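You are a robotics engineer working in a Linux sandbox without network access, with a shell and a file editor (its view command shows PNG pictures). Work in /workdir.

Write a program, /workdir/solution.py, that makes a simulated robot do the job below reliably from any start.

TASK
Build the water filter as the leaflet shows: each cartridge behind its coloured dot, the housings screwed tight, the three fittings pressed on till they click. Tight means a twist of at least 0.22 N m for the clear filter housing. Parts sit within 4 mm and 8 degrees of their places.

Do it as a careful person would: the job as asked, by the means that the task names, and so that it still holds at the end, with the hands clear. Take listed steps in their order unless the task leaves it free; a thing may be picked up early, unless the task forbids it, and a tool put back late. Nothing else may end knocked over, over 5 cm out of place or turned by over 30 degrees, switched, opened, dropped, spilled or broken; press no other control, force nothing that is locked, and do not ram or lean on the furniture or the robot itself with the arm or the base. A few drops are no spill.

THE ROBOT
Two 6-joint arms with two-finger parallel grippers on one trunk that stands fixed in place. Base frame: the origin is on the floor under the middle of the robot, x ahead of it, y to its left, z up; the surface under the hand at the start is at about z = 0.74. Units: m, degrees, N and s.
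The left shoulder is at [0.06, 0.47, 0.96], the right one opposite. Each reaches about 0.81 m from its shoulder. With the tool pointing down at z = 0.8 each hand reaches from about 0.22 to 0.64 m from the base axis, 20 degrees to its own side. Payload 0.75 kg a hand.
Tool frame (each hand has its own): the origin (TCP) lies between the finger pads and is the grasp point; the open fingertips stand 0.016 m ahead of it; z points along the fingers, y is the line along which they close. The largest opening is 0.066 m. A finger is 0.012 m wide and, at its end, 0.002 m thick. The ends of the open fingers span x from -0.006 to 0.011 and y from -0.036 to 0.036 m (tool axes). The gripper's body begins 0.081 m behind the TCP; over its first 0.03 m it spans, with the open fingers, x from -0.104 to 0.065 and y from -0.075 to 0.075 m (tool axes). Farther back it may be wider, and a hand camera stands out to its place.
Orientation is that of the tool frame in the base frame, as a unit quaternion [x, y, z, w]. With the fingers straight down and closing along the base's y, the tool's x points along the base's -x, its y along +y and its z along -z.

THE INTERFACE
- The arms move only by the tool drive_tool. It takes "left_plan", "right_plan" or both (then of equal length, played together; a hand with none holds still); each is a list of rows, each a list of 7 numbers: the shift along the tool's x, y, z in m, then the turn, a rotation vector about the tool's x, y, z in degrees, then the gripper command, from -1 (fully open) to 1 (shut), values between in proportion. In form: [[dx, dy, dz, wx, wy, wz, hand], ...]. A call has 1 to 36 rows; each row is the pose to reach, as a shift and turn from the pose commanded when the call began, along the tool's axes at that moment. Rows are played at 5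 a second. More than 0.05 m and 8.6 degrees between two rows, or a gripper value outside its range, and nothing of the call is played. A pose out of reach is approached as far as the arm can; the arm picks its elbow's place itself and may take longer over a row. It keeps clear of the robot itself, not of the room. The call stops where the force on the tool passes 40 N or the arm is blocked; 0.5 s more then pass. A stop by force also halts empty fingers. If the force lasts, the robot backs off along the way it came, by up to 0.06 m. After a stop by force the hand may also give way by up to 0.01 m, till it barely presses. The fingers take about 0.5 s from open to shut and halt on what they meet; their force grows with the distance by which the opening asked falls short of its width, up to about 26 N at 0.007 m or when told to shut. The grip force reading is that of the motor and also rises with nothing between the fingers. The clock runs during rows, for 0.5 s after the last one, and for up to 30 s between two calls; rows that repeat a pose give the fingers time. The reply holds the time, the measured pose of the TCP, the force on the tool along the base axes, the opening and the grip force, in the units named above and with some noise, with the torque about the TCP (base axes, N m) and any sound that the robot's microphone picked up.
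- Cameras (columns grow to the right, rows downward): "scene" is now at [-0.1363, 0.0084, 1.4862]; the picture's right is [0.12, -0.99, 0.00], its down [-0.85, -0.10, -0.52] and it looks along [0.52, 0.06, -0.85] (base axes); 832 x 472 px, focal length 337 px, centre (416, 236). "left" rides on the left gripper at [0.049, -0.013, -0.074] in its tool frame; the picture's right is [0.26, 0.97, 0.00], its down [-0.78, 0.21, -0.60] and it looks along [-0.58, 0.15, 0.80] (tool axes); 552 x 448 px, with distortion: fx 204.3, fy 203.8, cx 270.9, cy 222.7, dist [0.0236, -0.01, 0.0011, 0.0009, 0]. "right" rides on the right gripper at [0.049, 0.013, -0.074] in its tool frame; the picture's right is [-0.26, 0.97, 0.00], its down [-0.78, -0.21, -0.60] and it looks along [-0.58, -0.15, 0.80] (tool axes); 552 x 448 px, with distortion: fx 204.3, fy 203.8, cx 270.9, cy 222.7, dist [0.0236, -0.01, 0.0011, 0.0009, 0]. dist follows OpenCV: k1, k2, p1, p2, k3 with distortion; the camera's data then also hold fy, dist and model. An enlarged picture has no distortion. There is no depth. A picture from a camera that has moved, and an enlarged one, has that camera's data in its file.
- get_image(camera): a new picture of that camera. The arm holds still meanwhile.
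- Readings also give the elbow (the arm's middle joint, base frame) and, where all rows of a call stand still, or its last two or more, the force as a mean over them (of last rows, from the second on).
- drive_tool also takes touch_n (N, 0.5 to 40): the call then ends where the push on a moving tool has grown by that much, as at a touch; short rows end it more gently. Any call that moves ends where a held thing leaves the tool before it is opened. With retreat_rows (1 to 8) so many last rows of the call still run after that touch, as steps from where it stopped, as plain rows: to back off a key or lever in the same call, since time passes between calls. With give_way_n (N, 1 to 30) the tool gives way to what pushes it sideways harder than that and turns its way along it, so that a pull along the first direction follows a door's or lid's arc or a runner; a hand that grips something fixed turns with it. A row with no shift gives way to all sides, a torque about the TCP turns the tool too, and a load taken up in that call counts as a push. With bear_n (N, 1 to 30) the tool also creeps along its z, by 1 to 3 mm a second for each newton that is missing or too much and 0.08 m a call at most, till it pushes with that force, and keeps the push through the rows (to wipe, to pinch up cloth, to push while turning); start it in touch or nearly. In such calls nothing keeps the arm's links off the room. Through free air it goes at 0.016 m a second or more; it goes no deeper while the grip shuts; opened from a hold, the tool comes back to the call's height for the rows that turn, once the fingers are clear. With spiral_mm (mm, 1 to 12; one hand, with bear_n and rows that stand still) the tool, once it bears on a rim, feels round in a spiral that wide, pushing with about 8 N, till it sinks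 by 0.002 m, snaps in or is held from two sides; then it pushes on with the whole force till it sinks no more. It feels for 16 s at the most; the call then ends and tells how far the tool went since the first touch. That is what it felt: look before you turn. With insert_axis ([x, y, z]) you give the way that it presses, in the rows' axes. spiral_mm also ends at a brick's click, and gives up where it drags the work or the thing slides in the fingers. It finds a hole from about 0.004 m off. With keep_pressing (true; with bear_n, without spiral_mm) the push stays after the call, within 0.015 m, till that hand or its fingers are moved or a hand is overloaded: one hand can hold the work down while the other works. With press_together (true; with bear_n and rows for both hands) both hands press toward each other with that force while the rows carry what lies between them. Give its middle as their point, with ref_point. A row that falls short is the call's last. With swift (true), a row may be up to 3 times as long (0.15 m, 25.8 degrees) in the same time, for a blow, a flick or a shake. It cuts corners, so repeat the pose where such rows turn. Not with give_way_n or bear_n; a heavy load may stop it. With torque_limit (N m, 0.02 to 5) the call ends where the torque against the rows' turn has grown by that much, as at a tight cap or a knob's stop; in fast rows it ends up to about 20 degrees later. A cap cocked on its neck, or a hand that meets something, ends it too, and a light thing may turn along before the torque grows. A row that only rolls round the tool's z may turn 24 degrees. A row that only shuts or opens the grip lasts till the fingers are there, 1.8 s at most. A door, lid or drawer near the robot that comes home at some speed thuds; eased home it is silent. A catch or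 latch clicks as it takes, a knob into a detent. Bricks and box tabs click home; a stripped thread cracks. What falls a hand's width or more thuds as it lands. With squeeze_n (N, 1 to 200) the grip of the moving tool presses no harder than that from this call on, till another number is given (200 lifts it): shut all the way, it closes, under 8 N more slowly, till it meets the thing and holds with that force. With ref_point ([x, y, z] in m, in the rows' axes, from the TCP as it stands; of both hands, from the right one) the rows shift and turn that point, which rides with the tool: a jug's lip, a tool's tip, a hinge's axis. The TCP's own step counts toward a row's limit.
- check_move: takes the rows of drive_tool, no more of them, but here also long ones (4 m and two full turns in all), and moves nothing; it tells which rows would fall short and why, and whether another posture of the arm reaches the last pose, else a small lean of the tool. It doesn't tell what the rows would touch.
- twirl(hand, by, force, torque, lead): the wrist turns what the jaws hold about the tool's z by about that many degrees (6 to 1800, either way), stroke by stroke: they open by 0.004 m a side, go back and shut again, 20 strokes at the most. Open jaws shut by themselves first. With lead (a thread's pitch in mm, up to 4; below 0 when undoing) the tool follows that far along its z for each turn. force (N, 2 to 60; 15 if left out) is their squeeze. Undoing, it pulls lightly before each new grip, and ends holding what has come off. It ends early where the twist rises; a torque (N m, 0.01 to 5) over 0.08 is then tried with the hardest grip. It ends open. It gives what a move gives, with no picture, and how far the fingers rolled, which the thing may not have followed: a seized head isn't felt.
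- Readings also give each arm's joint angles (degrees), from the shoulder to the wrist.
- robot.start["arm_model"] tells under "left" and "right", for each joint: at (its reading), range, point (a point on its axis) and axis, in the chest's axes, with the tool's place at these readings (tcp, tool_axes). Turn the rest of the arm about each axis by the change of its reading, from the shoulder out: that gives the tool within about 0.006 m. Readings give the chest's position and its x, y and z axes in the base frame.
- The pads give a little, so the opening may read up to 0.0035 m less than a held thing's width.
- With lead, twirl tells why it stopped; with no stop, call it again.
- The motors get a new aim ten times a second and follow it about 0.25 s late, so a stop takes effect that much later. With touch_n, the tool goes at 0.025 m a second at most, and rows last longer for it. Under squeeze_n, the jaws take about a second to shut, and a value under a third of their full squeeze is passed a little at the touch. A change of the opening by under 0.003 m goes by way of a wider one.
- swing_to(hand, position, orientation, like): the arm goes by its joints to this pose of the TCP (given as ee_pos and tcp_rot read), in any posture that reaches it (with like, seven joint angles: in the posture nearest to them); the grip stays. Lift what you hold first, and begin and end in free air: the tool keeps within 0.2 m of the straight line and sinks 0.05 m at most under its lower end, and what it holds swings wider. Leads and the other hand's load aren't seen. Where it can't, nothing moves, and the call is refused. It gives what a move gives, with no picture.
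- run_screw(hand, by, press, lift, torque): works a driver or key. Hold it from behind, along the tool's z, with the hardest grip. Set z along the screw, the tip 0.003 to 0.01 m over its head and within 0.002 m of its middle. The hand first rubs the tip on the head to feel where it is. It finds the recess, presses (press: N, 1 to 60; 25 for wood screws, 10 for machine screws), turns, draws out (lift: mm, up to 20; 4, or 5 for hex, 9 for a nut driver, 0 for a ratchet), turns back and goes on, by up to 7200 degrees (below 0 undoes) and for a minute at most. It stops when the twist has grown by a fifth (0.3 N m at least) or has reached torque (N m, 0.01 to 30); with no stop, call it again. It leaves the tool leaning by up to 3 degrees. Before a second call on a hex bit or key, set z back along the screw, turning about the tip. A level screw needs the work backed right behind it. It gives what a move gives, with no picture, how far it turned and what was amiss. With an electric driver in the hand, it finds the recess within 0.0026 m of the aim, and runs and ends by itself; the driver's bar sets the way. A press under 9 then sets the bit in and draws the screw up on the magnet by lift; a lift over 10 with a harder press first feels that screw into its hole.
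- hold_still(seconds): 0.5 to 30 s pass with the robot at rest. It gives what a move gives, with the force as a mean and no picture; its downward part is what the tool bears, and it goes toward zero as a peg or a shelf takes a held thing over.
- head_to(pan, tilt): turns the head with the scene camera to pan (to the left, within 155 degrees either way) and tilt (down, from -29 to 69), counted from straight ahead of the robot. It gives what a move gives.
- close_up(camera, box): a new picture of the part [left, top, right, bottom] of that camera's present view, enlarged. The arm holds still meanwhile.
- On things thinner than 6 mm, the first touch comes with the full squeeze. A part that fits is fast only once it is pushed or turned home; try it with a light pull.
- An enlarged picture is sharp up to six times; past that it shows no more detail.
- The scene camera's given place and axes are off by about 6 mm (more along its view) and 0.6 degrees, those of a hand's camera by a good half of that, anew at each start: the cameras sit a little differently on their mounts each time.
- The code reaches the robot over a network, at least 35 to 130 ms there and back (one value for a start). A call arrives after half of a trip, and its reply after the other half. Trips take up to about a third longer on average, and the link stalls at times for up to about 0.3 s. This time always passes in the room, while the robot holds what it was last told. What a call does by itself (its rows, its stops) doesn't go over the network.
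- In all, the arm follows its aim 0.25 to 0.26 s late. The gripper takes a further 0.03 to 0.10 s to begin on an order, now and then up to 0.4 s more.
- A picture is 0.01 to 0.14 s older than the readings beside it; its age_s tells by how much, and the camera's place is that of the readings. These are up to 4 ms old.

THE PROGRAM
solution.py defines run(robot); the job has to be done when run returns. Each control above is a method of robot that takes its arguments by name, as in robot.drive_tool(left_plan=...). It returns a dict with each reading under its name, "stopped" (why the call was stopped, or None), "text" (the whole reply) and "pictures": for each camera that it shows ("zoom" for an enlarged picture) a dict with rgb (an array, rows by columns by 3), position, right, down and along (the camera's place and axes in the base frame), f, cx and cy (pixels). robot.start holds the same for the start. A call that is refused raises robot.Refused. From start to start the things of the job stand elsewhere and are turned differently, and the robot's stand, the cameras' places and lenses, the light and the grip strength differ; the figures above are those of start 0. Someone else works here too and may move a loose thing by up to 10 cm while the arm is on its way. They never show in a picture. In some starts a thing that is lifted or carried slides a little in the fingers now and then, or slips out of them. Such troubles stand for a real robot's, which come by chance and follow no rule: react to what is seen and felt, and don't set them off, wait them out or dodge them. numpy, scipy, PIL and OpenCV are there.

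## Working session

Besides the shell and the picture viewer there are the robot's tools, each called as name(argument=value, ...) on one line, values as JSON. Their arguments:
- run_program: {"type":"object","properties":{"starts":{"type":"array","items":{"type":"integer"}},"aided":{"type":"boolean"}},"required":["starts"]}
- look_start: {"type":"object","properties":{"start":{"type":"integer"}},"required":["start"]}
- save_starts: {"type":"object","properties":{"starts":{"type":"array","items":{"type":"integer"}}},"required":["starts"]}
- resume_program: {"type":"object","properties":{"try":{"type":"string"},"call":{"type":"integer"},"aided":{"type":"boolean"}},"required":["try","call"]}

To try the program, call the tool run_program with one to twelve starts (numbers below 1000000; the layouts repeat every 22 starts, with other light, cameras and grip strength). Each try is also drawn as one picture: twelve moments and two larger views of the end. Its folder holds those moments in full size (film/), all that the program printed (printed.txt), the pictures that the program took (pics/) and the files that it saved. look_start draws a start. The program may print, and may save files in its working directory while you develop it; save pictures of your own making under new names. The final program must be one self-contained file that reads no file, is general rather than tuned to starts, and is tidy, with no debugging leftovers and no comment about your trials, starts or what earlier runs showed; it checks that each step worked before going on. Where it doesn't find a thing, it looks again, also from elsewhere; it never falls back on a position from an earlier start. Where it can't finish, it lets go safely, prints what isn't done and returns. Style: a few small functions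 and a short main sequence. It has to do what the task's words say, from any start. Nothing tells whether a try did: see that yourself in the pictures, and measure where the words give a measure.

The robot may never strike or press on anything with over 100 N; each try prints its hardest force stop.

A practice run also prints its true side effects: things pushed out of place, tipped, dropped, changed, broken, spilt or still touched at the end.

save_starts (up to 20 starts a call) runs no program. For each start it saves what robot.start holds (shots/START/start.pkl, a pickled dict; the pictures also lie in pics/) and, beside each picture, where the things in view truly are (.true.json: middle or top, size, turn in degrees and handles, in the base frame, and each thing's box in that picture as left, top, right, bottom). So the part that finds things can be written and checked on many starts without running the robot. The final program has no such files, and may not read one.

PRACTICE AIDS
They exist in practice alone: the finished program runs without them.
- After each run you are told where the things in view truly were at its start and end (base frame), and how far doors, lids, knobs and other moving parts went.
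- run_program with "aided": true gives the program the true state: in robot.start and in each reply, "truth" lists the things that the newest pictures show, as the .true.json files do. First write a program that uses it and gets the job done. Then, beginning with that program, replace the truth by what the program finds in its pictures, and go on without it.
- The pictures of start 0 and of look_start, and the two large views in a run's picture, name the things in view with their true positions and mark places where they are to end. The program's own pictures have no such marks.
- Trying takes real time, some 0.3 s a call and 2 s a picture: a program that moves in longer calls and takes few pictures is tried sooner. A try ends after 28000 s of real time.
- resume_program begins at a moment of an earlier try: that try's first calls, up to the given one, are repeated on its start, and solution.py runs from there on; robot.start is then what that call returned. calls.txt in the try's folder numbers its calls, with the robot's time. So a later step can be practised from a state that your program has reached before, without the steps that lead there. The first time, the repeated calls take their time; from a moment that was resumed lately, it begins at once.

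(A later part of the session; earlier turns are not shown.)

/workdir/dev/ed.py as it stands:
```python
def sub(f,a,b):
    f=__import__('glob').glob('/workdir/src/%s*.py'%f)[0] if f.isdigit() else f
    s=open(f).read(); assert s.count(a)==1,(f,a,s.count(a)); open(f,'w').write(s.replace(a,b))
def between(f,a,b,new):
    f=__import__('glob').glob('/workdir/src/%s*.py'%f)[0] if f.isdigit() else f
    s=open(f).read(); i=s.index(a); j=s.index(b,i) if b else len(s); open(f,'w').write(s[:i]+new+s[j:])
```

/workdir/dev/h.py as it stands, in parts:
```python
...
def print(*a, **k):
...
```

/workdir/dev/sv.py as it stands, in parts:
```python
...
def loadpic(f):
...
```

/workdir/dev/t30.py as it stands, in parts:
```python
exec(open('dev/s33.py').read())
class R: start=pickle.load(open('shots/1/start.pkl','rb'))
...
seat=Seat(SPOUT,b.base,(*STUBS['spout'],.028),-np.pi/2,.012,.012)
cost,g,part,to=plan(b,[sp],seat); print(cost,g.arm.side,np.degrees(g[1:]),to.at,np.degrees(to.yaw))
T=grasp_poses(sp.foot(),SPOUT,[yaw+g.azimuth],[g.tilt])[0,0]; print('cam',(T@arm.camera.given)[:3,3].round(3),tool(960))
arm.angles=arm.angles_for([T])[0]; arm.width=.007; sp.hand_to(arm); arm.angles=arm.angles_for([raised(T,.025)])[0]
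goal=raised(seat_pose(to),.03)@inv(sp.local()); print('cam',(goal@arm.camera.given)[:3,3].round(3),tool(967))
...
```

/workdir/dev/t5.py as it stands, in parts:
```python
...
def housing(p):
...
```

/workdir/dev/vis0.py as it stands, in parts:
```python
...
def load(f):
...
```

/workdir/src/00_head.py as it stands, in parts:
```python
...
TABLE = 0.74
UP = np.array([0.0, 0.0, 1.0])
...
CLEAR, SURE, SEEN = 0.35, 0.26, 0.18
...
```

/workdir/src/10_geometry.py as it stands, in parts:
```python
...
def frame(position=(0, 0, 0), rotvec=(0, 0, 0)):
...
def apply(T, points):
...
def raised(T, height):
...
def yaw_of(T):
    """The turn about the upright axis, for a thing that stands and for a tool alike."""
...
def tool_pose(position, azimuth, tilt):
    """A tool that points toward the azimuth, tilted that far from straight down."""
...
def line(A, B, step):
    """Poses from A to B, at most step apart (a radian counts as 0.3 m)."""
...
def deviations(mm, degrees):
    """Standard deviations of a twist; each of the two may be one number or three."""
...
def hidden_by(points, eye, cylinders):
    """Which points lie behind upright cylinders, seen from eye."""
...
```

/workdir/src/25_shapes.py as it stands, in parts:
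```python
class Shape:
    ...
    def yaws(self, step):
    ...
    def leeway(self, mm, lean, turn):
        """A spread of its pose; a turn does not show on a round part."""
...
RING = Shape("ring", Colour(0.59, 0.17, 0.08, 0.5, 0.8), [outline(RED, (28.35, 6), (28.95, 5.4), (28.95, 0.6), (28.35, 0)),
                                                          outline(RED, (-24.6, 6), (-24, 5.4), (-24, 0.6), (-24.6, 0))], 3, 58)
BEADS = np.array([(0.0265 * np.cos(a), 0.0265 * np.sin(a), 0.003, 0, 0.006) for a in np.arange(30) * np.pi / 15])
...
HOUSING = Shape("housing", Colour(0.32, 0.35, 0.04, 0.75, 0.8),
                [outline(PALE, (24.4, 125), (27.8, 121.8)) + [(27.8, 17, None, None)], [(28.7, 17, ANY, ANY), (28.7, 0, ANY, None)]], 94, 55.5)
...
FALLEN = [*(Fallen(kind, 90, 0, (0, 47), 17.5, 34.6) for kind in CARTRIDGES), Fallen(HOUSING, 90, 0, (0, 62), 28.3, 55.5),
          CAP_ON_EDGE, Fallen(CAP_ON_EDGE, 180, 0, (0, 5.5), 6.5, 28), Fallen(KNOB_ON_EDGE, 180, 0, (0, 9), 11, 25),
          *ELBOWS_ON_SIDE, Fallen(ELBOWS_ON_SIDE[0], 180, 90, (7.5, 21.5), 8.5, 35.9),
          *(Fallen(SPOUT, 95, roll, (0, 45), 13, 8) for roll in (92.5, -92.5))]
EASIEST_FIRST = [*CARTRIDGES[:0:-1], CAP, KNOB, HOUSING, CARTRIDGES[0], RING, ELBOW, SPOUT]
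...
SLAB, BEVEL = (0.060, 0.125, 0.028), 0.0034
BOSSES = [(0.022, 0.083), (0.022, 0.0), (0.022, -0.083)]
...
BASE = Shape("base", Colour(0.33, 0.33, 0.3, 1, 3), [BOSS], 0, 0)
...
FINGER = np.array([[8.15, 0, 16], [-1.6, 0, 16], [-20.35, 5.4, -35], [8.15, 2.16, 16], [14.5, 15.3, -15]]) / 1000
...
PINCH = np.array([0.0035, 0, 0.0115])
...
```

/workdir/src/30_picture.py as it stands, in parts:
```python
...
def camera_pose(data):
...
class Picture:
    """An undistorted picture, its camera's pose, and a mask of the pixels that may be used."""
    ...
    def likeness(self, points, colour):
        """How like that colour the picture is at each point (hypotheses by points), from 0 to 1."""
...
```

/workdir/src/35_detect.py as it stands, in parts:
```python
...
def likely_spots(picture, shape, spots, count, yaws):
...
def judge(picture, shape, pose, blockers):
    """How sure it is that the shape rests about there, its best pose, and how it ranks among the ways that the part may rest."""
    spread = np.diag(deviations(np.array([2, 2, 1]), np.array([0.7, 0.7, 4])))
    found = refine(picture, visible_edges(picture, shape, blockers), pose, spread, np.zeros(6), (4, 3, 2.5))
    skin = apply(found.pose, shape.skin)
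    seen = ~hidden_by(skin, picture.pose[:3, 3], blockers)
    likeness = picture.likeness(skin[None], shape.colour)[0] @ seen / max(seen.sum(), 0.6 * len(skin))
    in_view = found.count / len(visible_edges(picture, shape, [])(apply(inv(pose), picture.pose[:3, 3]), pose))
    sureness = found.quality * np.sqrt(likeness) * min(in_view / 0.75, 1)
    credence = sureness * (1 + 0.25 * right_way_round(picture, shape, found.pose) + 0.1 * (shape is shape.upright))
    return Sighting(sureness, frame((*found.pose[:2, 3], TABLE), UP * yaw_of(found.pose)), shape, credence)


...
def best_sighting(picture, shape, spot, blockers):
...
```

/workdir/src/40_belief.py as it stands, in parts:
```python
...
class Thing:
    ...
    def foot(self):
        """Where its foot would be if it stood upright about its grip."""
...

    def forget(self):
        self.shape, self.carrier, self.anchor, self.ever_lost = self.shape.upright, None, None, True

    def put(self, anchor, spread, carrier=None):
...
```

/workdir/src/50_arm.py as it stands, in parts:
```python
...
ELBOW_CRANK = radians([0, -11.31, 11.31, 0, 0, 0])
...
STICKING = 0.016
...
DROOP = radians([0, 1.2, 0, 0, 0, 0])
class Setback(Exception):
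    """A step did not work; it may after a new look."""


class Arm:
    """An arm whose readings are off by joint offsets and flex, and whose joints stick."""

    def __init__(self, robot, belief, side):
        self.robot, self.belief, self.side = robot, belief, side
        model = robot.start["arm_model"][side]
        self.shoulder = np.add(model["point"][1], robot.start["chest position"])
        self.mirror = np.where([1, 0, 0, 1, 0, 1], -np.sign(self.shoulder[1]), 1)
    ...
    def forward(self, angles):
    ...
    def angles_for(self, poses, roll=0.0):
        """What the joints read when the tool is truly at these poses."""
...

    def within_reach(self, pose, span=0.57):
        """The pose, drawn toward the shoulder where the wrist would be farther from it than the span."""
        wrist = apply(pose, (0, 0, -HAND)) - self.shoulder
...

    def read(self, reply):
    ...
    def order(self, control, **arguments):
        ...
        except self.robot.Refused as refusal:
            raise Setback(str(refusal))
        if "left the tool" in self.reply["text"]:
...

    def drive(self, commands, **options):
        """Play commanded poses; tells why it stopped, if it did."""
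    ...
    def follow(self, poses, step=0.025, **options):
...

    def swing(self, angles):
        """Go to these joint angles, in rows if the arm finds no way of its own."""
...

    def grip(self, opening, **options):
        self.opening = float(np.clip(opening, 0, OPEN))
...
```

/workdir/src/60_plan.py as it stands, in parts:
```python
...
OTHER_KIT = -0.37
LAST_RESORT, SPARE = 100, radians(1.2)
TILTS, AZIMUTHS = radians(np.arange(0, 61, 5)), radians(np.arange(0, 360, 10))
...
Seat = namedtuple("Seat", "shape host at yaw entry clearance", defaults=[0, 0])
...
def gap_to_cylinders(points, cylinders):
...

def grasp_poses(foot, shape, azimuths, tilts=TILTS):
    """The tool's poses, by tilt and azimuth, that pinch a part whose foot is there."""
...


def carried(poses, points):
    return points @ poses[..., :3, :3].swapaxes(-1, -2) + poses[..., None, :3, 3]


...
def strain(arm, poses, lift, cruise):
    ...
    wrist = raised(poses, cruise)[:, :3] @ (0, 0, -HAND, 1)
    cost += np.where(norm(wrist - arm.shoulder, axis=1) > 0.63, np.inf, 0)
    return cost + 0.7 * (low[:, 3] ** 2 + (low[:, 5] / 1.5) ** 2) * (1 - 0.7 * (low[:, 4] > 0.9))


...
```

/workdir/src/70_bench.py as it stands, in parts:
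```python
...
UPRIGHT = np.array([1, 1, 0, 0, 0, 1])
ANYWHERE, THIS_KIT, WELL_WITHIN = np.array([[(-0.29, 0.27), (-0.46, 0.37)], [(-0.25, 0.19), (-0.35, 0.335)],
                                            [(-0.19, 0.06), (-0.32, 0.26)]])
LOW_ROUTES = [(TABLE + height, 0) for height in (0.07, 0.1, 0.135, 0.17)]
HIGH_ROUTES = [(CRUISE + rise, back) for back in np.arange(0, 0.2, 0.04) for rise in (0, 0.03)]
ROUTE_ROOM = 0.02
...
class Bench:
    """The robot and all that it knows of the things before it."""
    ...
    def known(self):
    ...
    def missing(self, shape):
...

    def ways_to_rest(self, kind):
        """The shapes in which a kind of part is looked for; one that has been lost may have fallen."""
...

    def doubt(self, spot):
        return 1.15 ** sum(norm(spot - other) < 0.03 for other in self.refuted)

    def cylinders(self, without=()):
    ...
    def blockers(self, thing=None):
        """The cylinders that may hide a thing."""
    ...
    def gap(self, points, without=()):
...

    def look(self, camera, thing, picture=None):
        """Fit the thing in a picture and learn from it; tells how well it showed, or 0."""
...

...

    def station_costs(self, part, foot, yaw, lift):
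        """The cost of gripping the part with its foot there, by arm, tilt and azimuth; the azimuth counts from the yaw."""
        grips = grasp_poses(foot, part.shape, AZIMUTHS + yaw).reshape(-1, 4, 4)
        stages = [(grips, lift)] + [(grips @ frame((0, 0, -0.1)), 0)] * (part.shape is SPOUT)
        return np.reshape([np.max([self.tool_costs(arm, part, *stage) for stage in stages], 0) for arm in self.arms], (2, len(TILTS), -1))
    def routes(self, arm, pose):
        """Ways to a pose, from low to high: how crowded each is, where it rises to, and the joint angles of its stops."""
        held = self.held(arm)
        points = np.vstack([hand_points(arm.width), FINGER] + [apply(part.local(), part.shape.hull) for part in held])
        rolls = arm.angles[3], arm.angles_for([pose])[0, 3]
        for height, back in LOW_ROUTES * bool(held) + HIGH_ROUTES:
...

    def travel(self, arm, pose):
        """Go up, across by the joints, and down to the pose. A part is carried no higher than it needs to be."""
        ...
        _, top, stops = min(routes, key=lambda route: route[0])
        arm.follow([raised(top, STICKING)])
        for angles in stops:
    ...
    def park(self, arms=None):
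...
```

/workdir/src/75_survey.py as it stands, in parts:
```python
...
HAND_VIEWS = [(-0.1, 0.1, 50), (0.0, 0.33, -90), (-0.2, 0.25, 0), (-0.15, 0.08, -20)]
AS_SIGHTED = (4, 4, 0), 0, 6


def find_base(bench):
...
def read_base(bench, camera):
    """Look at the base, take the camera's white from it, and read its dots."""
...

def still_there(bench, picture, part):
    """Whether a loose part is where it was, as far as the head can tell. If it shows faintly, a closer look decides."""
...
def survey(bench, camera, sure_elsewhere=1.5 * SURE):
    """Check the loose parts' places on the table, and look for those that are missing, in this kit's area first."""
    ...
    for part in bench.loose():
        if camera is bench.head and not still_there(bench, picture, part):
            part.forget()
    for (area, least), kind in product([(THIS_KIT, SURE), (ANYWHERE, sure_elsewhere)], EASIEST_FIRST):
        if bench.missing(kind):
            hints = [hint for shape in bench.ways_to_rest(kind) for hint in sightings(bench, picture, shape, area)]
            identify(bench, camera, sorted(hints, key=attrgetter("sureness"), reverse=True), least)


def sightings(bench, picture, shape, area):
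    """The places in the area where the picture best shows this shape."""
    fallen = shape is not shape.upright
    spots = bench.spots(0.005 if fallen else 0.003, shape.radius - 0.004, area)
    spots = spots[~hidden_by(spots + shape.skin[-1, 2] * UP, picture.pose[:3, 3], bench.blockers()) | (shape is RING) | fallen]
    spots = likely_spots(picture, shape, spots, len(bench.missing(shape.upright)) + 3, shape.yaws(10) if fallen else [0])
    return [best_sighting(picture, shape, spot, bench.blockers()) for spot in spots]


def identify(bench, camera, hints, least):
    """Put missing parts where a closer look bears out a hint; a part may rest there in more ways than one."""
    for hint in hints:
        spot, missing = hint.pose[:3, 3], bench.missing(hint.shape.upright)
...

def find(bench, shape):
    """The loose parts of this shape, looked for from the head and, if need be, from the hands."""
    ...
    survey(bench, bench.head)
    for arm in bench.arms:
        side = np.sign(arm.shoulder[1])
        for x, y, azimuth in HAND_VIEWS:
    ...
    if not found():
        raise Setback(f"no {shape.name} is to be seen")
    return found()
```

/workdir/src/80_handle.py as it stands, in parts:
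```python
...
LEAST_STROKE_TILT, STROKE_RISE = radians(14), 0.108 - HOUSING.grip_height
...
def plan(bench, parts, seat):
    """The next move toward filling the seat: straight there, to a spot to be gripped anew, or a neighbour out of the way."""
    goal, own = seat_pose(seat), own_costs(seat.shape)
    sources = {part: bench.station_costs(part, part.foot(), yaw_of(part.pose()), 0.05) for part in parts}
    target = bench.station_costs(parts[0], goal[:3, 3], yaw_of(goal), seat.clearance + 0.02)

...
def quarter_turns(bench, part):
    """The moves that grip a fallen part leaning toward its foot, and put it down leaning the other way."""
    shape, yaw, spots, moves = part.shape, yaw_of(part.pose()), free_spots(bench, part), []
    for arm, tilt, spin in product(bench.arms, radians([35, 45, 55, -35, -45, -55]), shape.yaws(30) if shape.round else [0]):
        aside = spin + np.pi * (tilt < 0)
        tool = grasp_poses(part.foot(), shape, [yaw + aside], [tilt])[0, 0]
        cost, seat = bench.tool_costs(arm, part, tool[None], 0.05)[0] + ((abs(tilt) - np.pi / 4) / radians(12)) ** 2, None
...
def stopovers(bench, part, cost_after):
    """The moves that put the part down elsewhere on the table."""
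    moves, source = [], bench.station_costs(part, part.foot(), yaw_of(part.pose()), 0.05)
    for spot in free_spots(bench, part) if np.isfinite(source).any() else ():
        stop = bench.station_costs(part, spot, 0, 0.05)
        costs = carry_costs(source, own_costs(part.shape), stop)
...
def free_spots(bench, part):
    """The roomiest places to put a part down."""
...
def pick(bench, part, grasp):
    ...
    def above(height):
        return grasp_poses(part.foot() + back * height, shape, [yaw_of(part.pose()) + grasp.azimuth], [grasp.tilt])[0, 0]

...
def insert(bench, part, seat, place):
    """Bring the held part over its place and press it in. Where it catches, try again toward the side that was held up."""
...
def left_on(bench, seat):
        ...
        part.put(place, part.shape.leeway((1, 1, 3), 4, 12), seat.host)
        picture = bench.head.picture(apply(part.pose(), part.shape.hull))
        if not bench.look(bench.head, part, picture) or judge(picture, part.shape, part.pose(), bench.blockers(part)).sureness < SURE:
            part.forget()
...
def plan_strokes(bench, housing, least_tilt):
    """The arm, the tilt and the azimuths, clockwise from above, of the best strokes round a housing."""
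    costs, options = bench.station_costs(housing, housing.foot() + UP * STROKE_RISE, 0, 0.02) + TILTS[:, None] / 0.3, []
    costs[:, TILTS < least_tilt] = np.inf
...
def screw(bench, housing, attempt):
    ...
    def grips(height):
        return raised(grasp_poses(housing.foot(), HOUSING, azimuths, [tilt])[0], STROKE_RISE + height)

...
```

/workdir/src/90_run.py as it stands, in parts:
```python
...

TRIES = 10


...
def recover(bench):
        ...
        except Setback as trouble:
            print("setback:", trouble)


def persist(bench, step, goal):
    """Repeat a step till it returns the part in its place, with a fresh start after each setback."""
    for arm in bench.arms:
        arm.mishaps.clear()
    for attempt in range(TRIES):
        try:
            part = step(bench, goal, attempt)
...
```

```bash
cd /workdir; cat src/30_picture.py | sed -n 1,140p; cat src/00_head.py; cat dev/h.py | head -70; cat dev/e13.py | head -60
```

```text
# ---------------------------------------------------------------- pictures

def camera_pose(data):
    axes = np.array([data["right"], data["down"], data["along"]]).T
    return frame(data["position"], Rotation.from_matrix(axes).as_rotvec())


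class Picture:
    """An undistorted picture, its camera's pose, and a mask of the pixels that may be used."""

    def __init__(self, data, pose, white=None):
        self.rgb, self.pose, self.white = data["rgb"].astype(np.float32), pose, white
        self.tones = 110 * np.log(self.rgb + TOE)
        self.focal, self.centre = data["f"], np.array([data["cx"], data["cy"]])
        self.usable = np.zeros(self.rgb.shape[:2], np.uint8)
        self.usable[4:-4, 4:-4] = 1
        self.slopes = {}

    def project(self, points):
        local = apply(inv(self.pose), points)
        return local[..., :2] / np.maximum(local[..., 2:], 0.005) * self.focal + self.centre

    def hide(self, points):
        hull = cv2.convexHull(self.project(points).clip(-3000, 3000).astype(np.int32))
        cv2.fillConvexPoly(self.usable, hull, 0)

    def colour_at(self, points):
        return np.median(sample(self.rgb, self.project(points)[None])[0], axis=0)

    def likeness(self, points, colour):
        """How like that colour the picture is at each point (hypotheses by points), from 0 to 1."""
        pixels = self.project(points)
        rgb = sample(self.rgb, pixels) / self.white + 0.01
        shares = rgb[..., ::2] / rgb.sum(-1, keepdims=True)
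        off = ((shares - (colour.red, colour.blue)) ** 2).sum(-1) / colour.hue_spread ** 2
        return np.exp(-off / 2 - (np.log(rgb.mean(-1) / colour.light) / colour.light_spread) ** 2 / 2) * sample(self.usable, pixels)

    def normals(self, edges, pose):
        points = apply(pose, edges[:, :3])
        tangent, outward = [self.project(points + 1e-4 * edges[:, k:k + 3] @ pose[:3, :3].T) - self.project(points) for k in (3, 6)]
        normals = unit(tangent)[:, ::-1] * (1, -1)
        return normals * np.where((normals * outward).sum(1) < 0, -1, 1)[:, None]

    def slope(self, contrast, blur):
        """The gradient of the colour that marks this contrast, as the height of a step."""
        if (contrast, blur) not in self.slopes:
            grey = cv2.GaussianBlur(self.tones @ CONTRAST[contrast], (0, 0), blur)
            both = np.dstack([cv2.Sobel(grey, -1, 1, 0), cv2.Sobel(grey, -1, 0, 1)])
            self.slopes[contrast, blur] = both * (-0.3 * blur) * self.usable[..., None]
        return self.slopes[contrast, blur]

    def agreement(self, pixels, normals, contrasts, blur):
        """How well the picture shows an edge at each pixel (hypotheses by points), from 0 to 1."""
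        result = np.zeros(pixels.shape[:2], np.float32)
        normals = np.broadcast_to(normals, pixels.shape)
        for contrast in np.unique(contrasts):
            these = contrasts == contrast
            for channel in [contrast] if contrast != ANY else [LIGHT, PALE]:
                g, n = sample(self.slope(channel, blur), pixels[:, these]), normals[:, these]
                across = g[..., 0] * n[..., 0] + g[..., 1] * n[..., 1]
                across = (np.abs(across) if contrast == ANY else across) - np.abs(g[..., 0] * n[..., 1] - g[..., 1] * n[..., 0])
                result[:, these] = np.maximum(result[:, these], across / (np.abs(across) + FAINT))
        return result

    def nearest_edges(self, pixels, normals, contrasts, reach):
        """For each point the way along its normal to the likeliest edge, and that edge's strength."""
        way = np.arange(-reach - 3, reach + 3.1, 0.5)
        lines = pixels[:, None] + way[:, None] * normals[:, None]
        colours = sum(sample(self.tones, lines + k * normals[:, None, ::-1] * (1, -1)) for k in (-2, 0, 2)) / 3
        change = -gaussian_filter1d(colours, 2.0, axis=1, order=1) * 6
        height = (np.einsum("nkc,nc->nk", change, CONTRAST[contrasts]) + norm(change, axis=2) * ANY_STEP[contrasts, None])[:, 5:-5]
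        peak = (height[:, 1:-1] >= height[:, :-2]) & (height[:, 1:-1] > height[:, 2:]) & (height[:, 1:-1] > 0)
        merit = peak * np.sqrt(height[:, 1:-1].clip(0)) * np.exp(-(way[6:-6] / reach) ** 2)
        best = merit.argmax(1)
        a, b, c = [height[np.arange(len(best)), best + k] for k in range(3)]
        found = merit.max(1) > 0
        return (way[6:-6][best] + 0.25 * (a - c) / np.minimum(a - 2 * b + c, -1e-6)) * found, found * b / (abs(b) + FAINT)


def sample(image, pixels):
    pixels = pixels.astype(np.float32)
    return np.concatenate([cv2.remap(image, part, None, cv2.INTER_LINEAR)
                           for part in np.array_split(pixels, len(pixels) // 30000 + 1)])


def linearise(picture, model, pose, spread):
    """A model's usable edge points in the picture, and how they move with each unknown."""
    edges = model(apply(inv(pose), picture.pose[:3, 3]), pose)
    points = apply(pose, edges[:, :3])
    keep = sample(picture.usable, picture.project(points)[None])[0] > 0 if len(points) else []
    edges, points = edges[keep], points[keep]
    pixels = picture.project(points)
    shifts = (spread[:3].T[:, None] + np.cross(spread[3:].T[:, None], edges[:, :3])) @ pose[:3, :3].T
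    return pixels, picture.normals(edges, pose), edges[:, 9].astype(int), (picture.project(points + 1e-3 * shifts) - pixels) * 1e3


def search(picture, pixels, normals, contrasts, motion):
    """A few likely values of the unknowns, found by trying many, from blurred to sharp."""
    random, size = np.random.default_rng(0), len(motion)
    stiffness = np.einsum("anc,bnc->ab", motion, motion) / len(pixels)
    trials = random.normal(size=(4000, size)) * 1.2
    widest = np.sqrt(np.linalg.eigvalsh(stiffness)[-1])
    for blur in [b for b in (8, 4, 2) if b < widest / 2.5] + [1.2]:
        step = cholesky(inv(stiffness / (1.2 * blur) ** 2 + 2 * np.eye(size)))
        for _ in range(2):
            places = pixels + np.tensordot(trials, motion, 1)
            merit = picture.agreement(places, normals, contrasts, blur).mean(1) - 0.004 * (trials ** 2).sum(1)
            best, left = [], trials[np.argsort(-merit)[:400]]
            while len(left) and len(best) < 12:
                best.append(left[0])
                left = left[(((left - left[0]) @ stiffness) * (left - left[0])).sum(1) > (0.8 * blur) ** 2]
            trials = np.vstack([best, np.repeat(best, 60, 0) + random.normal(size=(60 * len(best), size)) @ step.T * 0.6])
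    return best[:4]


def refine(picture, model, pose, spread, x, reaches=(5, 4, 3, 2, 2)):
    """The fit nearest to the unknowns x, by drawing the model's points to the picture's edges."""
    for reach in reaches:
        pixels, normals, contrasts, motion = linearise(picture, model, twisted(pose, spread @ x), spread)
        if len(pixels) < 15:
            return Fit(pose, x, np.eye(len(x)), 0.0, 0)
        offset, strength = picture.nearest_edges(pixels, normals, contrasts, reach)
        slope, step = np.einsum("knc,nc->nk", motion, normals), 0 * x
        leeway = np.hypot(reach / 3, FACETS * picture.focal / norm((pose - picture.pose)[:3, 3]))
        for _ in range(4):
            weight = strength / (1 + ((offset - slope @ step) / leeway) ** 2) ** 2
            information = slope.T @ (slope * weight[:, None]) / EDGE_NOISE ** 2 + np.eye(len(x))
            step = np.linalg.solve(information, slope.T @ (weight * offset) / EDGE_NOISE ** 2 - x)
        x = x + step
    return Fit(twisted(pose, spread @ x), x, inv(information), weight.mean(), len(weight))


def fit(picture, model, pose, spread):
    """Fit an edge model whose pose may be off by twists of spread @ (unit normal unknowns)."""
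    pixels, normals, contrasts, motion = linearise(picture, model, pose, spread)
    some = slice(None, None, len(pixels) // 250 + 1)
    guesses = search(picture, pixels[some], normals[some], contrasts[some], motion[:, some]) if len(pixels) >= 15 else []
    return max([refine(picture, model, pose, spread, x) for x in guesses or [np.zeros(spread.shape[1])]],
               key=lambda found: found.quality * min(found.count / max(len(pixels), 1), 1) - 0.004 * norm(found.unknowns) ** 2)
"""Builds the water filter of the leaflet: rings, cartridges, end pieces, housings, fittings."""
from collections import namedtuple
from functools import partial
from itertools import permutations, product
from operator import attrgetter

import cv2
import numpy as np
from numpy import radians
from numpy.linalg import cholesky, inv, norm
from scipy.linalg import block_diag
from scipy.ndimage import gaussian_filter1d
from scipy.spatial.transform import Rotation

TABLE = 0.74
UP = np.array([0.0, 0.0, 1.0])
CIRCLE = np.array([(np.cos(angle), np.sin(angle), 0) for angle in np.arange(12) * np.pi / 6])
Fit = namedtuple("Fit", "pose unknowns covariance quality count")
Sighting = namedtuple("Sighting", "sureness pose shape credence")
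Colour = namedtuple("Colour", "red blue hue_spread light light_spread")
CLEAR, SURE, SEEN = 0.35, 0.26, 0.18
TOE = 25.0
FACETS = 0.00012
FAINT = 12.0
EDGE_NOISE = 1.5


# ---- experiment helpers
import pickle, time
from PIL import Image
np.set_printoptions(precision=2, suppress=True, linewidth=170)
def mm(v): return np.round(np.array(v) * ([1000] * 3 + [57.3] * 3)[:len(v)], 1)
def draw(pic, model, pose, name):
    px, n, c, _ = linearise(pic, model, pose, np.eye(6)[:, :1]); im = pic.rgb.copy(); im[pic.usable == 0] *= 0.8; im[pic.usable == 0, 2] += 30
    im = im.clip(0, 255).astype(np.uint8)
    if len(px):
        o, s = pic.nearest_edges(px, n, c, 2)
        for p, oo, ss in zip(px, o, s): cv2.circle(im, tuple(np.round(p).astype(int).tolist()), 1, (0, 220, 0) if abs(oo) < 1 and ss > .3 else (255, 0, 255), -1)
    Image.fromarray(im).save(name, quality=88)
def extra(r): return [l[:250] for l in r['text'].split('\n') if not l.startswith(('clock', 'left_', 'right_', 'chest', 'head pan', 'left joints', 'right joints', 'truth'))]
import traceback, base64, zlib
FILE = []; FITS = []; MOVES = []; N = [0, 0, 0]; LAST = {}
def log(*a):
    if not FILE: FILE.append(open('log.txt', 'w'))
    print('#%d' % N[1], *a, file=FILE[0], flush=True)
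def brief(a, tag=''):
    r = a.reply; log(tag, 't%.0f' % r['clock'], mm(a.pose()[:3, 3]), 'F', r[a.side + '_force'], 'M', r[a.side + '_moment'], 'w', a.width, extra(r))
class Spy:
    def __init__(s, robot): s.robot = robot; s.start = robot.start; s.Refused = robot.Refused
    def __getattr__(s, name):
        def call(**kw):
            if N[1] > CAP_CALLS: raise KeyboardInterrupt
            N[1] += 1; r = getattr(s.robot, name)(**kw); LAST['r'] = r
            if kw.get('camera') == 'scene' and 'truth' in r: LAST['truth'] = r['truth']
            e = [l for l in extra(r) if not l.startswith('stops so far')]
            if e and name not in ('close_up', 'get_image'): log('   ', name, [l.replace('; the commanded pose is now the measured one', ' C=M').replace('approached as far as the arm can', '').replace('it sank and bears again, or is held from two sides', 'sank')[:150] for l in e])
            return r
        return call
_fit = fit
def fit(picture, model, pose, spread):
    f = _fit(picture, model, pose, spread); LAST['f'] = f, spread; return f
_observe = Bench.observe
def observe(self, camera, picture, body, model):
    before = body.pose(); ok = _observe(self, camera, picture, body, model); f, spread = LAST['f']; N[0] += 1
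    name = body.shape.name if hasattr(body, 'shape') else 'fingers'
    draw(picture, model, f.pose, 'fit%03d_%s.jpg' % (N[0], name.replace(' ', '_')))
    FITS.append(dict(n=N[0], call=N[1], name=name, cam=picture.pose, f=picture.focal, c=picture.centre, usable=np.packbits(picture.usable), prior=before, pose=f.pose, spread=spread, q=f.quality, count=f.count, camera=camera.name, hand=camera.arm.pose() if camera.arm else None))
    log('  fit%d' % N[0], camera.name, name, 'OK' if ok else 'BAD', 'q%.2f' % f.quality, 'n%d' % f.count, 'chi%.1f' % norm(f.unknowns), mm(difference(f.pose, before)))
    return ok
Bench.observe = observe
_lower = Arm.lower
def lower(self, pose, point=PINCH, tolerance=0.015, back=UP):
    n = N[1]
    try: _lower(self, pose, point, tolerance, back)
    finally:
        miss = apply(self.pose(), point) - apply(pose, point)
        MOVES.append(dict(call=N[1], n=N[1] - n, miss=miss, tol=tolerance, angles=self.angles))
        if N[1] - n > 8: log('  lower x%d' % (N[1] - n), mm(miss), np.degrees(self.angles).round(), 'lead', mm(self.lead.ravel()), 'F', self.force)
Arm.lower = lower
def dump(): pickle.dump((FITS, MOVES), open('log.pkl', 'wb'))
def truth_text(T, names, every=False): return [(t['name'][:5], *t['centre'], t['yaw'], t['tilt']) for t in T if any(n in t['name'] for n in names) and (every or t['foot_top_z'][0] > 0.745 or t['tilt'] or 'base' in t['name'])]
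def show(robot, *names):
    if 'truth' in LAST: log('  truth', truth_text(robot.get_image(camera='scene')['truth'], names))
def hook(name, before=None, after=None, owner=None):
    old = getattr(owner, name) if owner else globals()[name]
    def new(*a, **k):
        if before: before(*a)
        r = old(*a, **k)
        if after: after(r, *a)
        return r
    setattr(owner, name, new) if owner else globals().__setitem__(name, new)
def print(*a, **k):
    import builtins; builtins.print(*a, **k)
    if 'file' not in k: log('PRINT', *a)
def logged(name):
    old = globals()[name]

CAP_CALLS = 520
def build(b):
    key = int(round(b.base.pose()[0, 3] * 1e4)); rnd = np.random.default_rng(key)
    for sh in EASIEST_FIRST:
        try: find(b, sh)
        except Setback as e: print(e)
        if not any(b.missing(s) for s in EASIEST_FIRST): break
    order = [CARTRIDGES[rnd.integers(3)], HOUSING, ELBOW, CAP, SPOUT]
    for sh in [order[k] for k in rnd.permutation(5)]:
        try:
            p = [p for p in b.loose() if p.shape is sh][0]
            c = b.station_costs(p, p.foot(), 0.05) + np.roll(own_costs(sh), steps_of(yaw_of(p.pose())), 1) + abs(TILTS - radians(50))[:, None] * 30
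            cost, g = cheapest(c[..., None], b.arms)
            if not np.isfinite(cost): continue
            v = [v for v in FALLEN if v.upright is sh][0]
            pick(b, p, g); spin = g.azimuth - yaw_of(p.pose()) + np.pi
            lie = frame(UP * (0.03 if sh in (SPOUT, ELBOW) else v.grip_height), (0, -np.pi / 2, 0)) @ frame(-UP * min(sh.grip_height, 0.06))
            hold = p.local() @ frame(rotvec=UP * spin) @ inv(lie)
            L = [a for a in places_to_put(b, p, v, g.arm, hold, free_spots(b, p)) if a[0] < 16]
            if not L: log('no place'); recover(b); continue
            place = L[rnd.integers(len(L))][1]
            b.travel(g.arm, raised(place, 0.025 if sh is CAP else 0.012) @ inv(hold)); g.arm.grip(OPEN); g.arm.lift(0.08, 0.01)
            b.upset.add(sh); p.forget(); recover(b)
            def truth(tag):
                if 'truth' in LAST: log(tag, sh.name, [(t['centre'], t['yaw'], t['tilt']) for t in b.robot.get_image(camera='scene')['truth'] if sh.name in t['name']])
            truth('PRINT LAID')
            for attempt in range(6):
                try:
                    F = [q for q in find(b, sh) if q.shape is not sh]
                    if not F: break
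                    _, grasp, q, goal = plan_righting(b, F[0]); pick(b, q, grasp)
                    if goal.shape is not q.shape: q.regard_as_righted(grasp.turn)
                    set_down(b, q, seat_pose(goal)); b.park(); truth('PRINT MOVED')
                except Setback as e: print('setback:', e); recover(b); truth('PRINT AFTER')
                if sum(q.shape.upright is sh for q in b.known()) == 0 and attempt: break
        except (Setback, IndexError) as e:
            print('setback', e); recover(b)
```

```bash
cd /workdir; python3 - <<'E'
exec(open('dev/ed.py').read())
# --- arm
sub('50','''    """A step did not work; it may after a new look."""
''','''    """A step did not work; it may after a new look."""


class Refusal(Setback):
    """The robot has not taken an order."""


class Unseen(Setback):
    """A part shows in no camera's view."""
''')
sub('50',"            raise Setback(str(refusal))","            raise Refusal(str(refusal))")
between('50','    def swing(self, angles):','    def grip(','''    def swing(self, angles, halvings=2):
        """Go to these joint angles; by halves, and at last in rows, if the arm finds no way of its own."""
        pose = self.forward(angles)
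        like = np.insert(np.degrees(angles * self.mirror + ELBOW_CRANK), 2, 0)
        try:
            self.order("swing_to", hand=self.side, position=pose[:3, 3].tolist(), like=like.tolist(),
                       orientation=Rotation.from_matrix(pose[:3, :3]).as_quat().tolist())
            self.command = self.reading if self.reply["stopped"] else pose
        except Refusal:
            if halvings:
                self.swing((self.angles + angles) / 2, halvings - 1)
                return self.swing(angles, halvings - 1)
            stops = [self.command] + [self.forward(between) for between in np.linspace(self.angles, angles, 13)[1:]]
            self.drive([T for a, b in zip(stops, stops[1:]) for T in line(a, b, 0.03)])
        if self.reply["stopped"]:
            raise Setback(self.reply["stopped"])

''')
sub('50','''    def within_reach(''','''    def roll_after(self, poses, roll):
        """The forearm's roll once the tool has passed through these poses."""
        for pose in poses:
            roll = self.angles_for([pose], roll)[0, 3]
        return roll

    def within_reach(''')
# --- routes
between('70','        rolls = arm.angles[3], arm.angles_for','    def travel(','''        lows, low_rolls = (arm.pose(), pose), (arm.angles[3], arm.angles_for([pose])[0, 3])
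        for height, back in LOW_ROUTES * bool(held) + HIGH_ROUTES:
            ends = [raised(T, max(height - apply(T, points)[:, 2].min(), least)) for T, least in zip(lows, (0, 0.02))]
            rolls = [arm.roll_after(line(low, end, 0.02), roll) for low, end, roll in zip(lows, ends, low_rolls)]
            stops = [arm.angles_for([arm.within_reach(frame((-k, 0, 0.7 * k)) @ ends[end], 0.58)], rolls[end])[0].clip(*arm.limits)
                     for end, k in ((0, 0), (0, back), (1, back), (1, 0))]
            path = np.array([arm.forward(angles + DROOP) for a, b in zip(stops, stops[1:]) for angles in np.linspace(a, b, 16)])
            lack = np.maximum(ROUTE_ROOM - self.gap(carried(path, points), held).min(1), 0)
            spin = np.maximum(abs(np.subtract(rolls, low_rolls)) - EASY_ROLL, 0)
            yield lack @ lack + 1e-4 * spin.sum(), ends[0], stops[1:] if back else stops[3:]

''')
sub('70','how crowded each is, where','how awkward each is, where')
sub('70',"        arm.follow([raised(top, STICKING)])","        arm.follow(line(arm.pose(), raised(top, STICKING), 0.048))")
sub('60',"LAST_RESORT, SPARE = 100, radians(1.2)","LAST_RESORT, SPARE, EASY_ROLL = 100, radians(1.2), radians(45)")
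sub('60',"    cost += np.where(norm(wrist - arm.shoulder, axis=1) > 0.63, np.inf, 0)\n","    cost += np.where(norm(wrist - arm.shoulder, axis=1) > 0.63, np.inf, 4 * np.maximum(abs(angles - low)[:, 3] - EASY_ROLL, 0))\n")
# --- stances
between('60','def grasp_poses(','def carried(','''def grasp_poses(stance, shape, azimuths, tilts=TILTS):
    """The tool's poses, by tilt and azimuth, that pinch a part in this stance."""
    poses = []
    for tilt in tilts:
        tip = max((FINGER[:2] - PINCH) @ (np.sin(tilt), 0, np.cos(tilt)))
        point = UP * max(shape.grip_height, tip - 0.001)
        poses.append([tool_pose(point, azimuth, tilt) @ frame(-PINCH) for azimuth in azimuths])
    return stance @ np.array(poses)


''')
sub('40','''    def forget(self):''','''    def stance(self):
        """The pose in which it is gripped: only a ring can rest aslant."""
        return self.pose() if self.shape is RING else frame(self.foot(), UP * yaw_of(self.pose()))

    def forget(self):''')
between('70','    def station_costs(','        stages =','''    def station_costs(self, part, stance, lift=0.05):
        """The cost of gripping the part in this stance, by arm, tilt and azimuth."""
        grips = grasp_poses(stance, part.shape, AZIMUTHS).reshape(-1, 4, 4)
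''')
sub('80',"{part: bench.station_costs(part, part.foot(), yaw_of(part.pose()), 0.05) for","{part: bench.station_costs(part, part.stance()) for")
sub('80',"bench.station_costs(parts[0], goal[:3, 3], yaw_of(goal), seat.clearance + 0.02)","bench.station_costs(parts[0], goal, seat.clearance + 0.02)")
sub('80',"shape, yaw, spots, moves = part.shape, yaw_of(part.pose()), free_spots(bench, part), []","shape, spots, moves = part.shape, free_spots(bench, part), []")
sub('80',"grasp_poses(part.foot(), shape, [yaw + aside], [tilt])","grasp_poses(part.stance(), shape, [aside], [tilt])")
sub('80',"moves, source = [], bench.station_costs(part, part.foot(), yaw_of(part.pose()), 0.05)","moves, source = [], bench.station_costs(part, part.stance())")
sub('80',"bench.station_costs(part, spot, 0, 0.05)","bench.station_costs(part, frame(spot))")
sub('80',"return grasp_poses(part.foot() + back * height, shape, [yaw_of(part.pose()) + grasp.azimuth], [grasp.tilt])[0, 0]","return frame(back * height) @ grasp_poses(part.stance(), shape, [grasp.azimuth], [grasp.tilt])[0, 0]")
sub('80',"bench.station_costs(housing, housing.foot() + UP * STROKE_RISE, 0, 0.02)","bench.station_costs(housing, frame(housing.foot() + UP * STROKE_RISE), 0.02)")
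sub('80',"raised(grasp_poses(housing.foot(), HOUSING, azimuths, [tilt])[0], STROKE_RISE + height)","grasp_poses(frame(housing.foot() + UP * (STROKE_RISE + height)), HOUSING, azimuths, [tilt])[0]")
# --- search on the base
between('75','    for (area, least), kind in product(','def identify(','''    for (area, least), kind in product([(THIS_KIT, SURE), (ANYWHERE, sure_elsewhere)], EASIEST_FIRST):
        if bench.missing(kind):
            identify(bench, camera, sightings(bench, picture, kind, partial(bench.spots, area=area)), least)


def sightings(bench, picture, kind, free_places):
    """The free places where the picture best shows this kind of part, in each way that it may rest, the surest first."""
    hints = []
    for shape in bench.ways_to_rest(kind):
        fallen = shape is not kind
        spots = free_places(0.005 if fallen else 0.003, shape.radius - 0.004)
        spots = spots[~hidden_by(spots + shape.skin[-1, 2] * UP, picture.pose[:3, 3], bench.blockers()) | (shape is RING) | fallen]
        spots = likely_spots(picture, shape, spots, len(bench.missing(kind)) + 3, shape.yaws(10) if fallen else [0])
        hints += [best_sighting(picture, shape, spot, bench.blockers()) for spot in spots]
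    return sorted(hints, key=attrgetter("sureness"), reverse=True)


''')
between('75','def find(bench, shape):','    for arm in bench.arms:\n        side','''def ring_rests():
    """The poses in which a ring may rest on the base or against it: at each spot, with the lean at which it lies lowest."""
    x, y = np.mgrid[-200:200, -200:200] / 1000
    ground = np.max([top * (np.hypot(x - u, y - v) < radius) for u, v, radius, _, top in BASE.solids]
                    + [SLAB[2] * (abs(x) < SLAB[0]) * (abs(y) < SLAB[1])], axis=0)
    rows, columns = np.mgrid[116:260:3, 52:350:3].reshape(2, -1)
    leans = np.array([frame(rotvec=(*lean, 0)) for lean in product(radians(np.arange(-40, 41, 5)), repeat=2)])
    heights = np.array([np.max([ground[rows + round(1000 * u), columns + round(1000 * v)] - z for u, v, z in beads], axis=0)
                        for beads in carried(leans, BEADS[:, :3] * (1, 1, 0))])
    rests = leans[heights.argmin(0)]
    rests[:, :3, 3] = np.c_[x[rows, columns], y[rows, columns], heights.min(0)]
    return rests


def search_base(bench, part):
    """Look for a small lost part on the base itself."""
    head, base = bench.head, bench.base.pose()
    picture = head.picture(apply(base, 1.4 * BASE.hull))
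    if part.shape is not RING:
        return identify(bench, head, sightings(bench, picture, part.shape, bench.slab_spots), 1.3 * SURE)
    rests = base @ ring_rests()
    merit = picture.likeness(carried(rests, BEADS[:, :3]), RING.colour).mean(1)
    for other in bench.known()[1:]:
        merit *= norm(rests[:, :3, 3] - other.foot(), axis=1) > 0.018
    part.put(rests[merit.argmax()], RING.leeway((2, 2, 1.5), 5, 0))
    if not shows_well(bench, picture, part):
        part.forget()


def shows_well(bench, picture, part):
    """Whether the head's picture bears out a guess at where the part is."""
    return bench.look(bench.head, part, picture) and judge(picture, part.shape, part.pose(), bench.blockers(part)).sureness > SURE


def find(bench, shape):
    """The loose parts of this shape, looked for from the head and, if need be, from the hands. One that lies on the base goes first."""
    def found():
        return [part for part in bench.known() if part.shape.upright is shape and not part.seated]

    def complete():
        return found() and all(part.anchor is not None for part in bench.parts if part.shape.height > SMALL)

    bench.park()
    survey(bench, bench.head)
    if shape.height < SMALL and bench.ever_lost(shape) and bench.missing(shape):
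        search_base(bench, bench.missing(shape)[0])
''')
sub('75','''        raise Setback(f"no {shape.name} is to be seen")
    return found()''','''        raise Unseen(f"no {shape.name} is to be seen")
    return [part for part in found() if on_base(part)] or found()''')
sub('75',"AS_SIGHTED = (4, 4, 0), 0, 6\n","AS_SIGHTED = (4, 4, 0), 0, 6\nSMALL = 0.05\n")
sub('75','''def still_there(''','''def on_base(part):
    return part.foot()[2] > TABLE + 0.01


def still_there(''')
sub('75',"        if camera is bench.head and not still_there(bench, picture, part):","        if camera is bench.head and not on_base(part) and not still_there(bench, picture, part):")
sub('35',"frame((*found.pose[:2, 3], TABLE), UP * yaw_of(found.pose))","frame((*found.pose[:2, 3], pose[2, 3]), UP * yaw_of(found.pose))")
between('70','    def ways_to_rest(','    def doubt(','''    def ever_lost(self, kind):
        return any(part.ever_lost for part in self.parts if part.shape.upright is kind)

    def ways_to_rest(self, kind):
        """The shapes in which a kind of part is looked for; one that has been lost may have fallen."""
        return [kind] + [shape for shape in FALLEN if shape.upright is kind and self.ever_lost(kind)]

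''')
sub('70','''    def look(self, camera''','''    def slab_spots(self, step, room):
        """Places on top of the base with that much room around them."""
        spots = apply(self.base.pose(), np.mgrid[-SLAB[0]:SLAB[0]:step, -SLAB[1]:SLAB[1]:step, SLAB[2]:1].reshape(3, -1).T)
        return spots[gap_to_cylinders(spots + UP * 0.01, self.cylinders()) > room]

    def look(self, camera''')
sub('80','''        picture = bench.head.picture(apply(part.pose(), part.shape.hull))
        if not bench.look(bench.head, part, picture) or judge(picture, part.shape, part.pose(), bench.blockers(part)).sureness < SURE:''','''        if not shows_well(bench, bench.head.picture(apply(part.pose(), part.shape.hull)), part):''')
sub('90','''    for attempt in range(TRIES):
        try:''','''    searches = 0
    for attempt in range(TRIES):
        try:''')
sub('90','''            print("setback:", trouble)
            for arm in bench.arms:''','''            print("setback:", trouble)
            searches += isinstance(trouble, Unseen)
            if searches == SEARCHES:
                break
            for arm in bench.arms:''')
sub('90',"TRIES = 10\n","TRIES, SEARCHES = 10, 3\n")
E
sed -i 's/T=grasp_poses(sp.foot(),SPOUT,\[yaw+g.azimuth\]/T=grasp_poses(sp.stance(),SPOUT,[g.azimuth]/' dev/t30.py; echo "print(np.degrees(arm.limits).round())" >> dev/t30.py; timeout 200 python3 dev/t30.py
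cat > dev/t31.py <<'E'
exec(open('dev/s33.py').read())
class R: start=pickle.load(open('shots/7/start.pkl','rb'))
b=Bench(R); b.base.put(frame((.448,-.006,TABLE),UP*radians(1)),deviations(1,1)*UPRIGHT); b.origin=b.base.pose()
d=loadpic('runs/036_start139/pics/092_zoom.png'); b.head.given=camera_pose(d); b.head.picture=lambda *a:Picture(d,b.head.pose(),b.head.white)
print(read_base(b,b.head)); t=time.time(); r=b.parts[0]; search_base(b,r); print(time.time()-t,r.pose().round(3)[:3]*1000,np.degrees(norm(r.pose()[:2,2])),r.anchor.round(3)[:3]*1000)
print(judge(b.head.picture(),RING,r.pose(),b.blockers(r)).sureness)
for k in range(3):
    cost,g,part,to=plan(b,[r],Seat(RING,b.base,(*BOSSES[k],0.028),None,0.015,0.027)); print(cost,g.arm.side,np.degrees(g[1:]),to.at)
E
timeout 200 python3 dev/t31.py
```

```text
124.75002649942911 right [ 50. 260.  40.] [ 0.45 -0.31  0.74] 40.0
cam [ 0.57 -0.37  0.84] [ 0.56 -0.35  0.83]
cam [ 0.42 -0.22  0.87] [ 0.47 -0.41  0.85]
[  7.  48.  79.  74.  18. -88.] [ 43.  43.  88. -51.  73. 130.]
0.81 0 0.00249 [ 0.66 -0.34  0.9 ] [ 43.  38.  87. -50.  77. 125.] [ 43.  38.  87. -50.  77. 125.]
0.84 0 0.00196 [ 0.66 -0.34  0.93] [ 43.  35.  85. -49.  80. 122.] [ 43.  35.  85. -49.  80. 122.]
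0.875 0 0.00022 [ 0.66 -0.34  0.96] [ 43.  32.  83. -49.  84. 117.] [ 43.  32.  83. -49.  84. 117.]
0.91 0 0.00000 [ 0.66 -0.34  1.  ] [ 43.  29.  80. -48.  88. 113.] [ 43.  29.  80. -48.  88. 113.]
0.94 0.0 0.00000 [ 0.66 -0.34  1.03] [ 43.  28.  76. -48.  91. 109.] [ 43.  28.  76. -48.  91. 109.]
0.97 0.0 0.00000 [ 0.66 -0.34  1.06] [ 43.  27.  72. -48.  95. 105.] [ 43.  27.  72. -48.  95. 105.]
0.94 0.04 0.00000 [ 0.66 -0.34  1.03] [  7.  25.  74.  29.  36. -38.] [ 43.  28.  76. -48.  91. 109.]
0.97 0.04 0.00000 [ 0.66 -0.34  1.06] [  7.  24.  70.  26.  41. -34.] [ 43.  27.  72. -48.  95. 105.]
0.94 0.08 0.00000 [ 0.66 -0.34  1.03] [  8.  17.  80.  27.  38. -35.] [ 43.  28.  76. -48.  91. 109.]
0.97 0.08 0.00000 [ 0.66 -0.34  1.06] [  8.  16.  75.  24.  43. -32.] [ 43.  27.  72. -48.  95. 105.]
0.94 0.12 0.00000 [ 0.66 -0.34  1.03] [  9.   9.  85.  24.  40. -32.] [ 43.  28.  76. -48.  91. 109.]
0.97 0.12 0.00000 [ 0.66 -0.34  1.06] [  9.   9.  79.  21.  46. -29.] [ 43.  27.  72. -48.  95. 105.]
0.94 0.16 0.00000 [ 0.66 -0.34  1.03] [ 10.   1.  88.  21.  44. -28.] [ 43.  28.  76. -48.  91. 109.]
0.97 0.16 0.00000 [ 0.66 -0.34  1.06] [ 10.   2.  82.  19.  50. -25.] [ 43.  27.  72. -48.  95. 105.]
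[[-172.  -90.   21. -171. -101. -171.]
 [ 172.   79.  159.  171.  122.  171.]]
True
0.46797847747802734 [[ 989.   -9. -149.  468.]
 [  55.  948.  313.   -1.]
 [ 138. -318.  938.  777.]] 19.847179073397857 [[ 996.   -6.  -93.  469.]
 [  37.  940.  340.   -1.]
 [  85. -342.  936.  777.]]
0.5929235684135093
4.382373593760802 left [  5. 290.  20.] (0.022, 0.083, 0.028)
6.193946998994329 right [25. 50.  0.] (0.022, 0.0, 0.028)
6.237386955380362 right [ 25.  50. 350.] (0.022, -0.083, 0.028)
```

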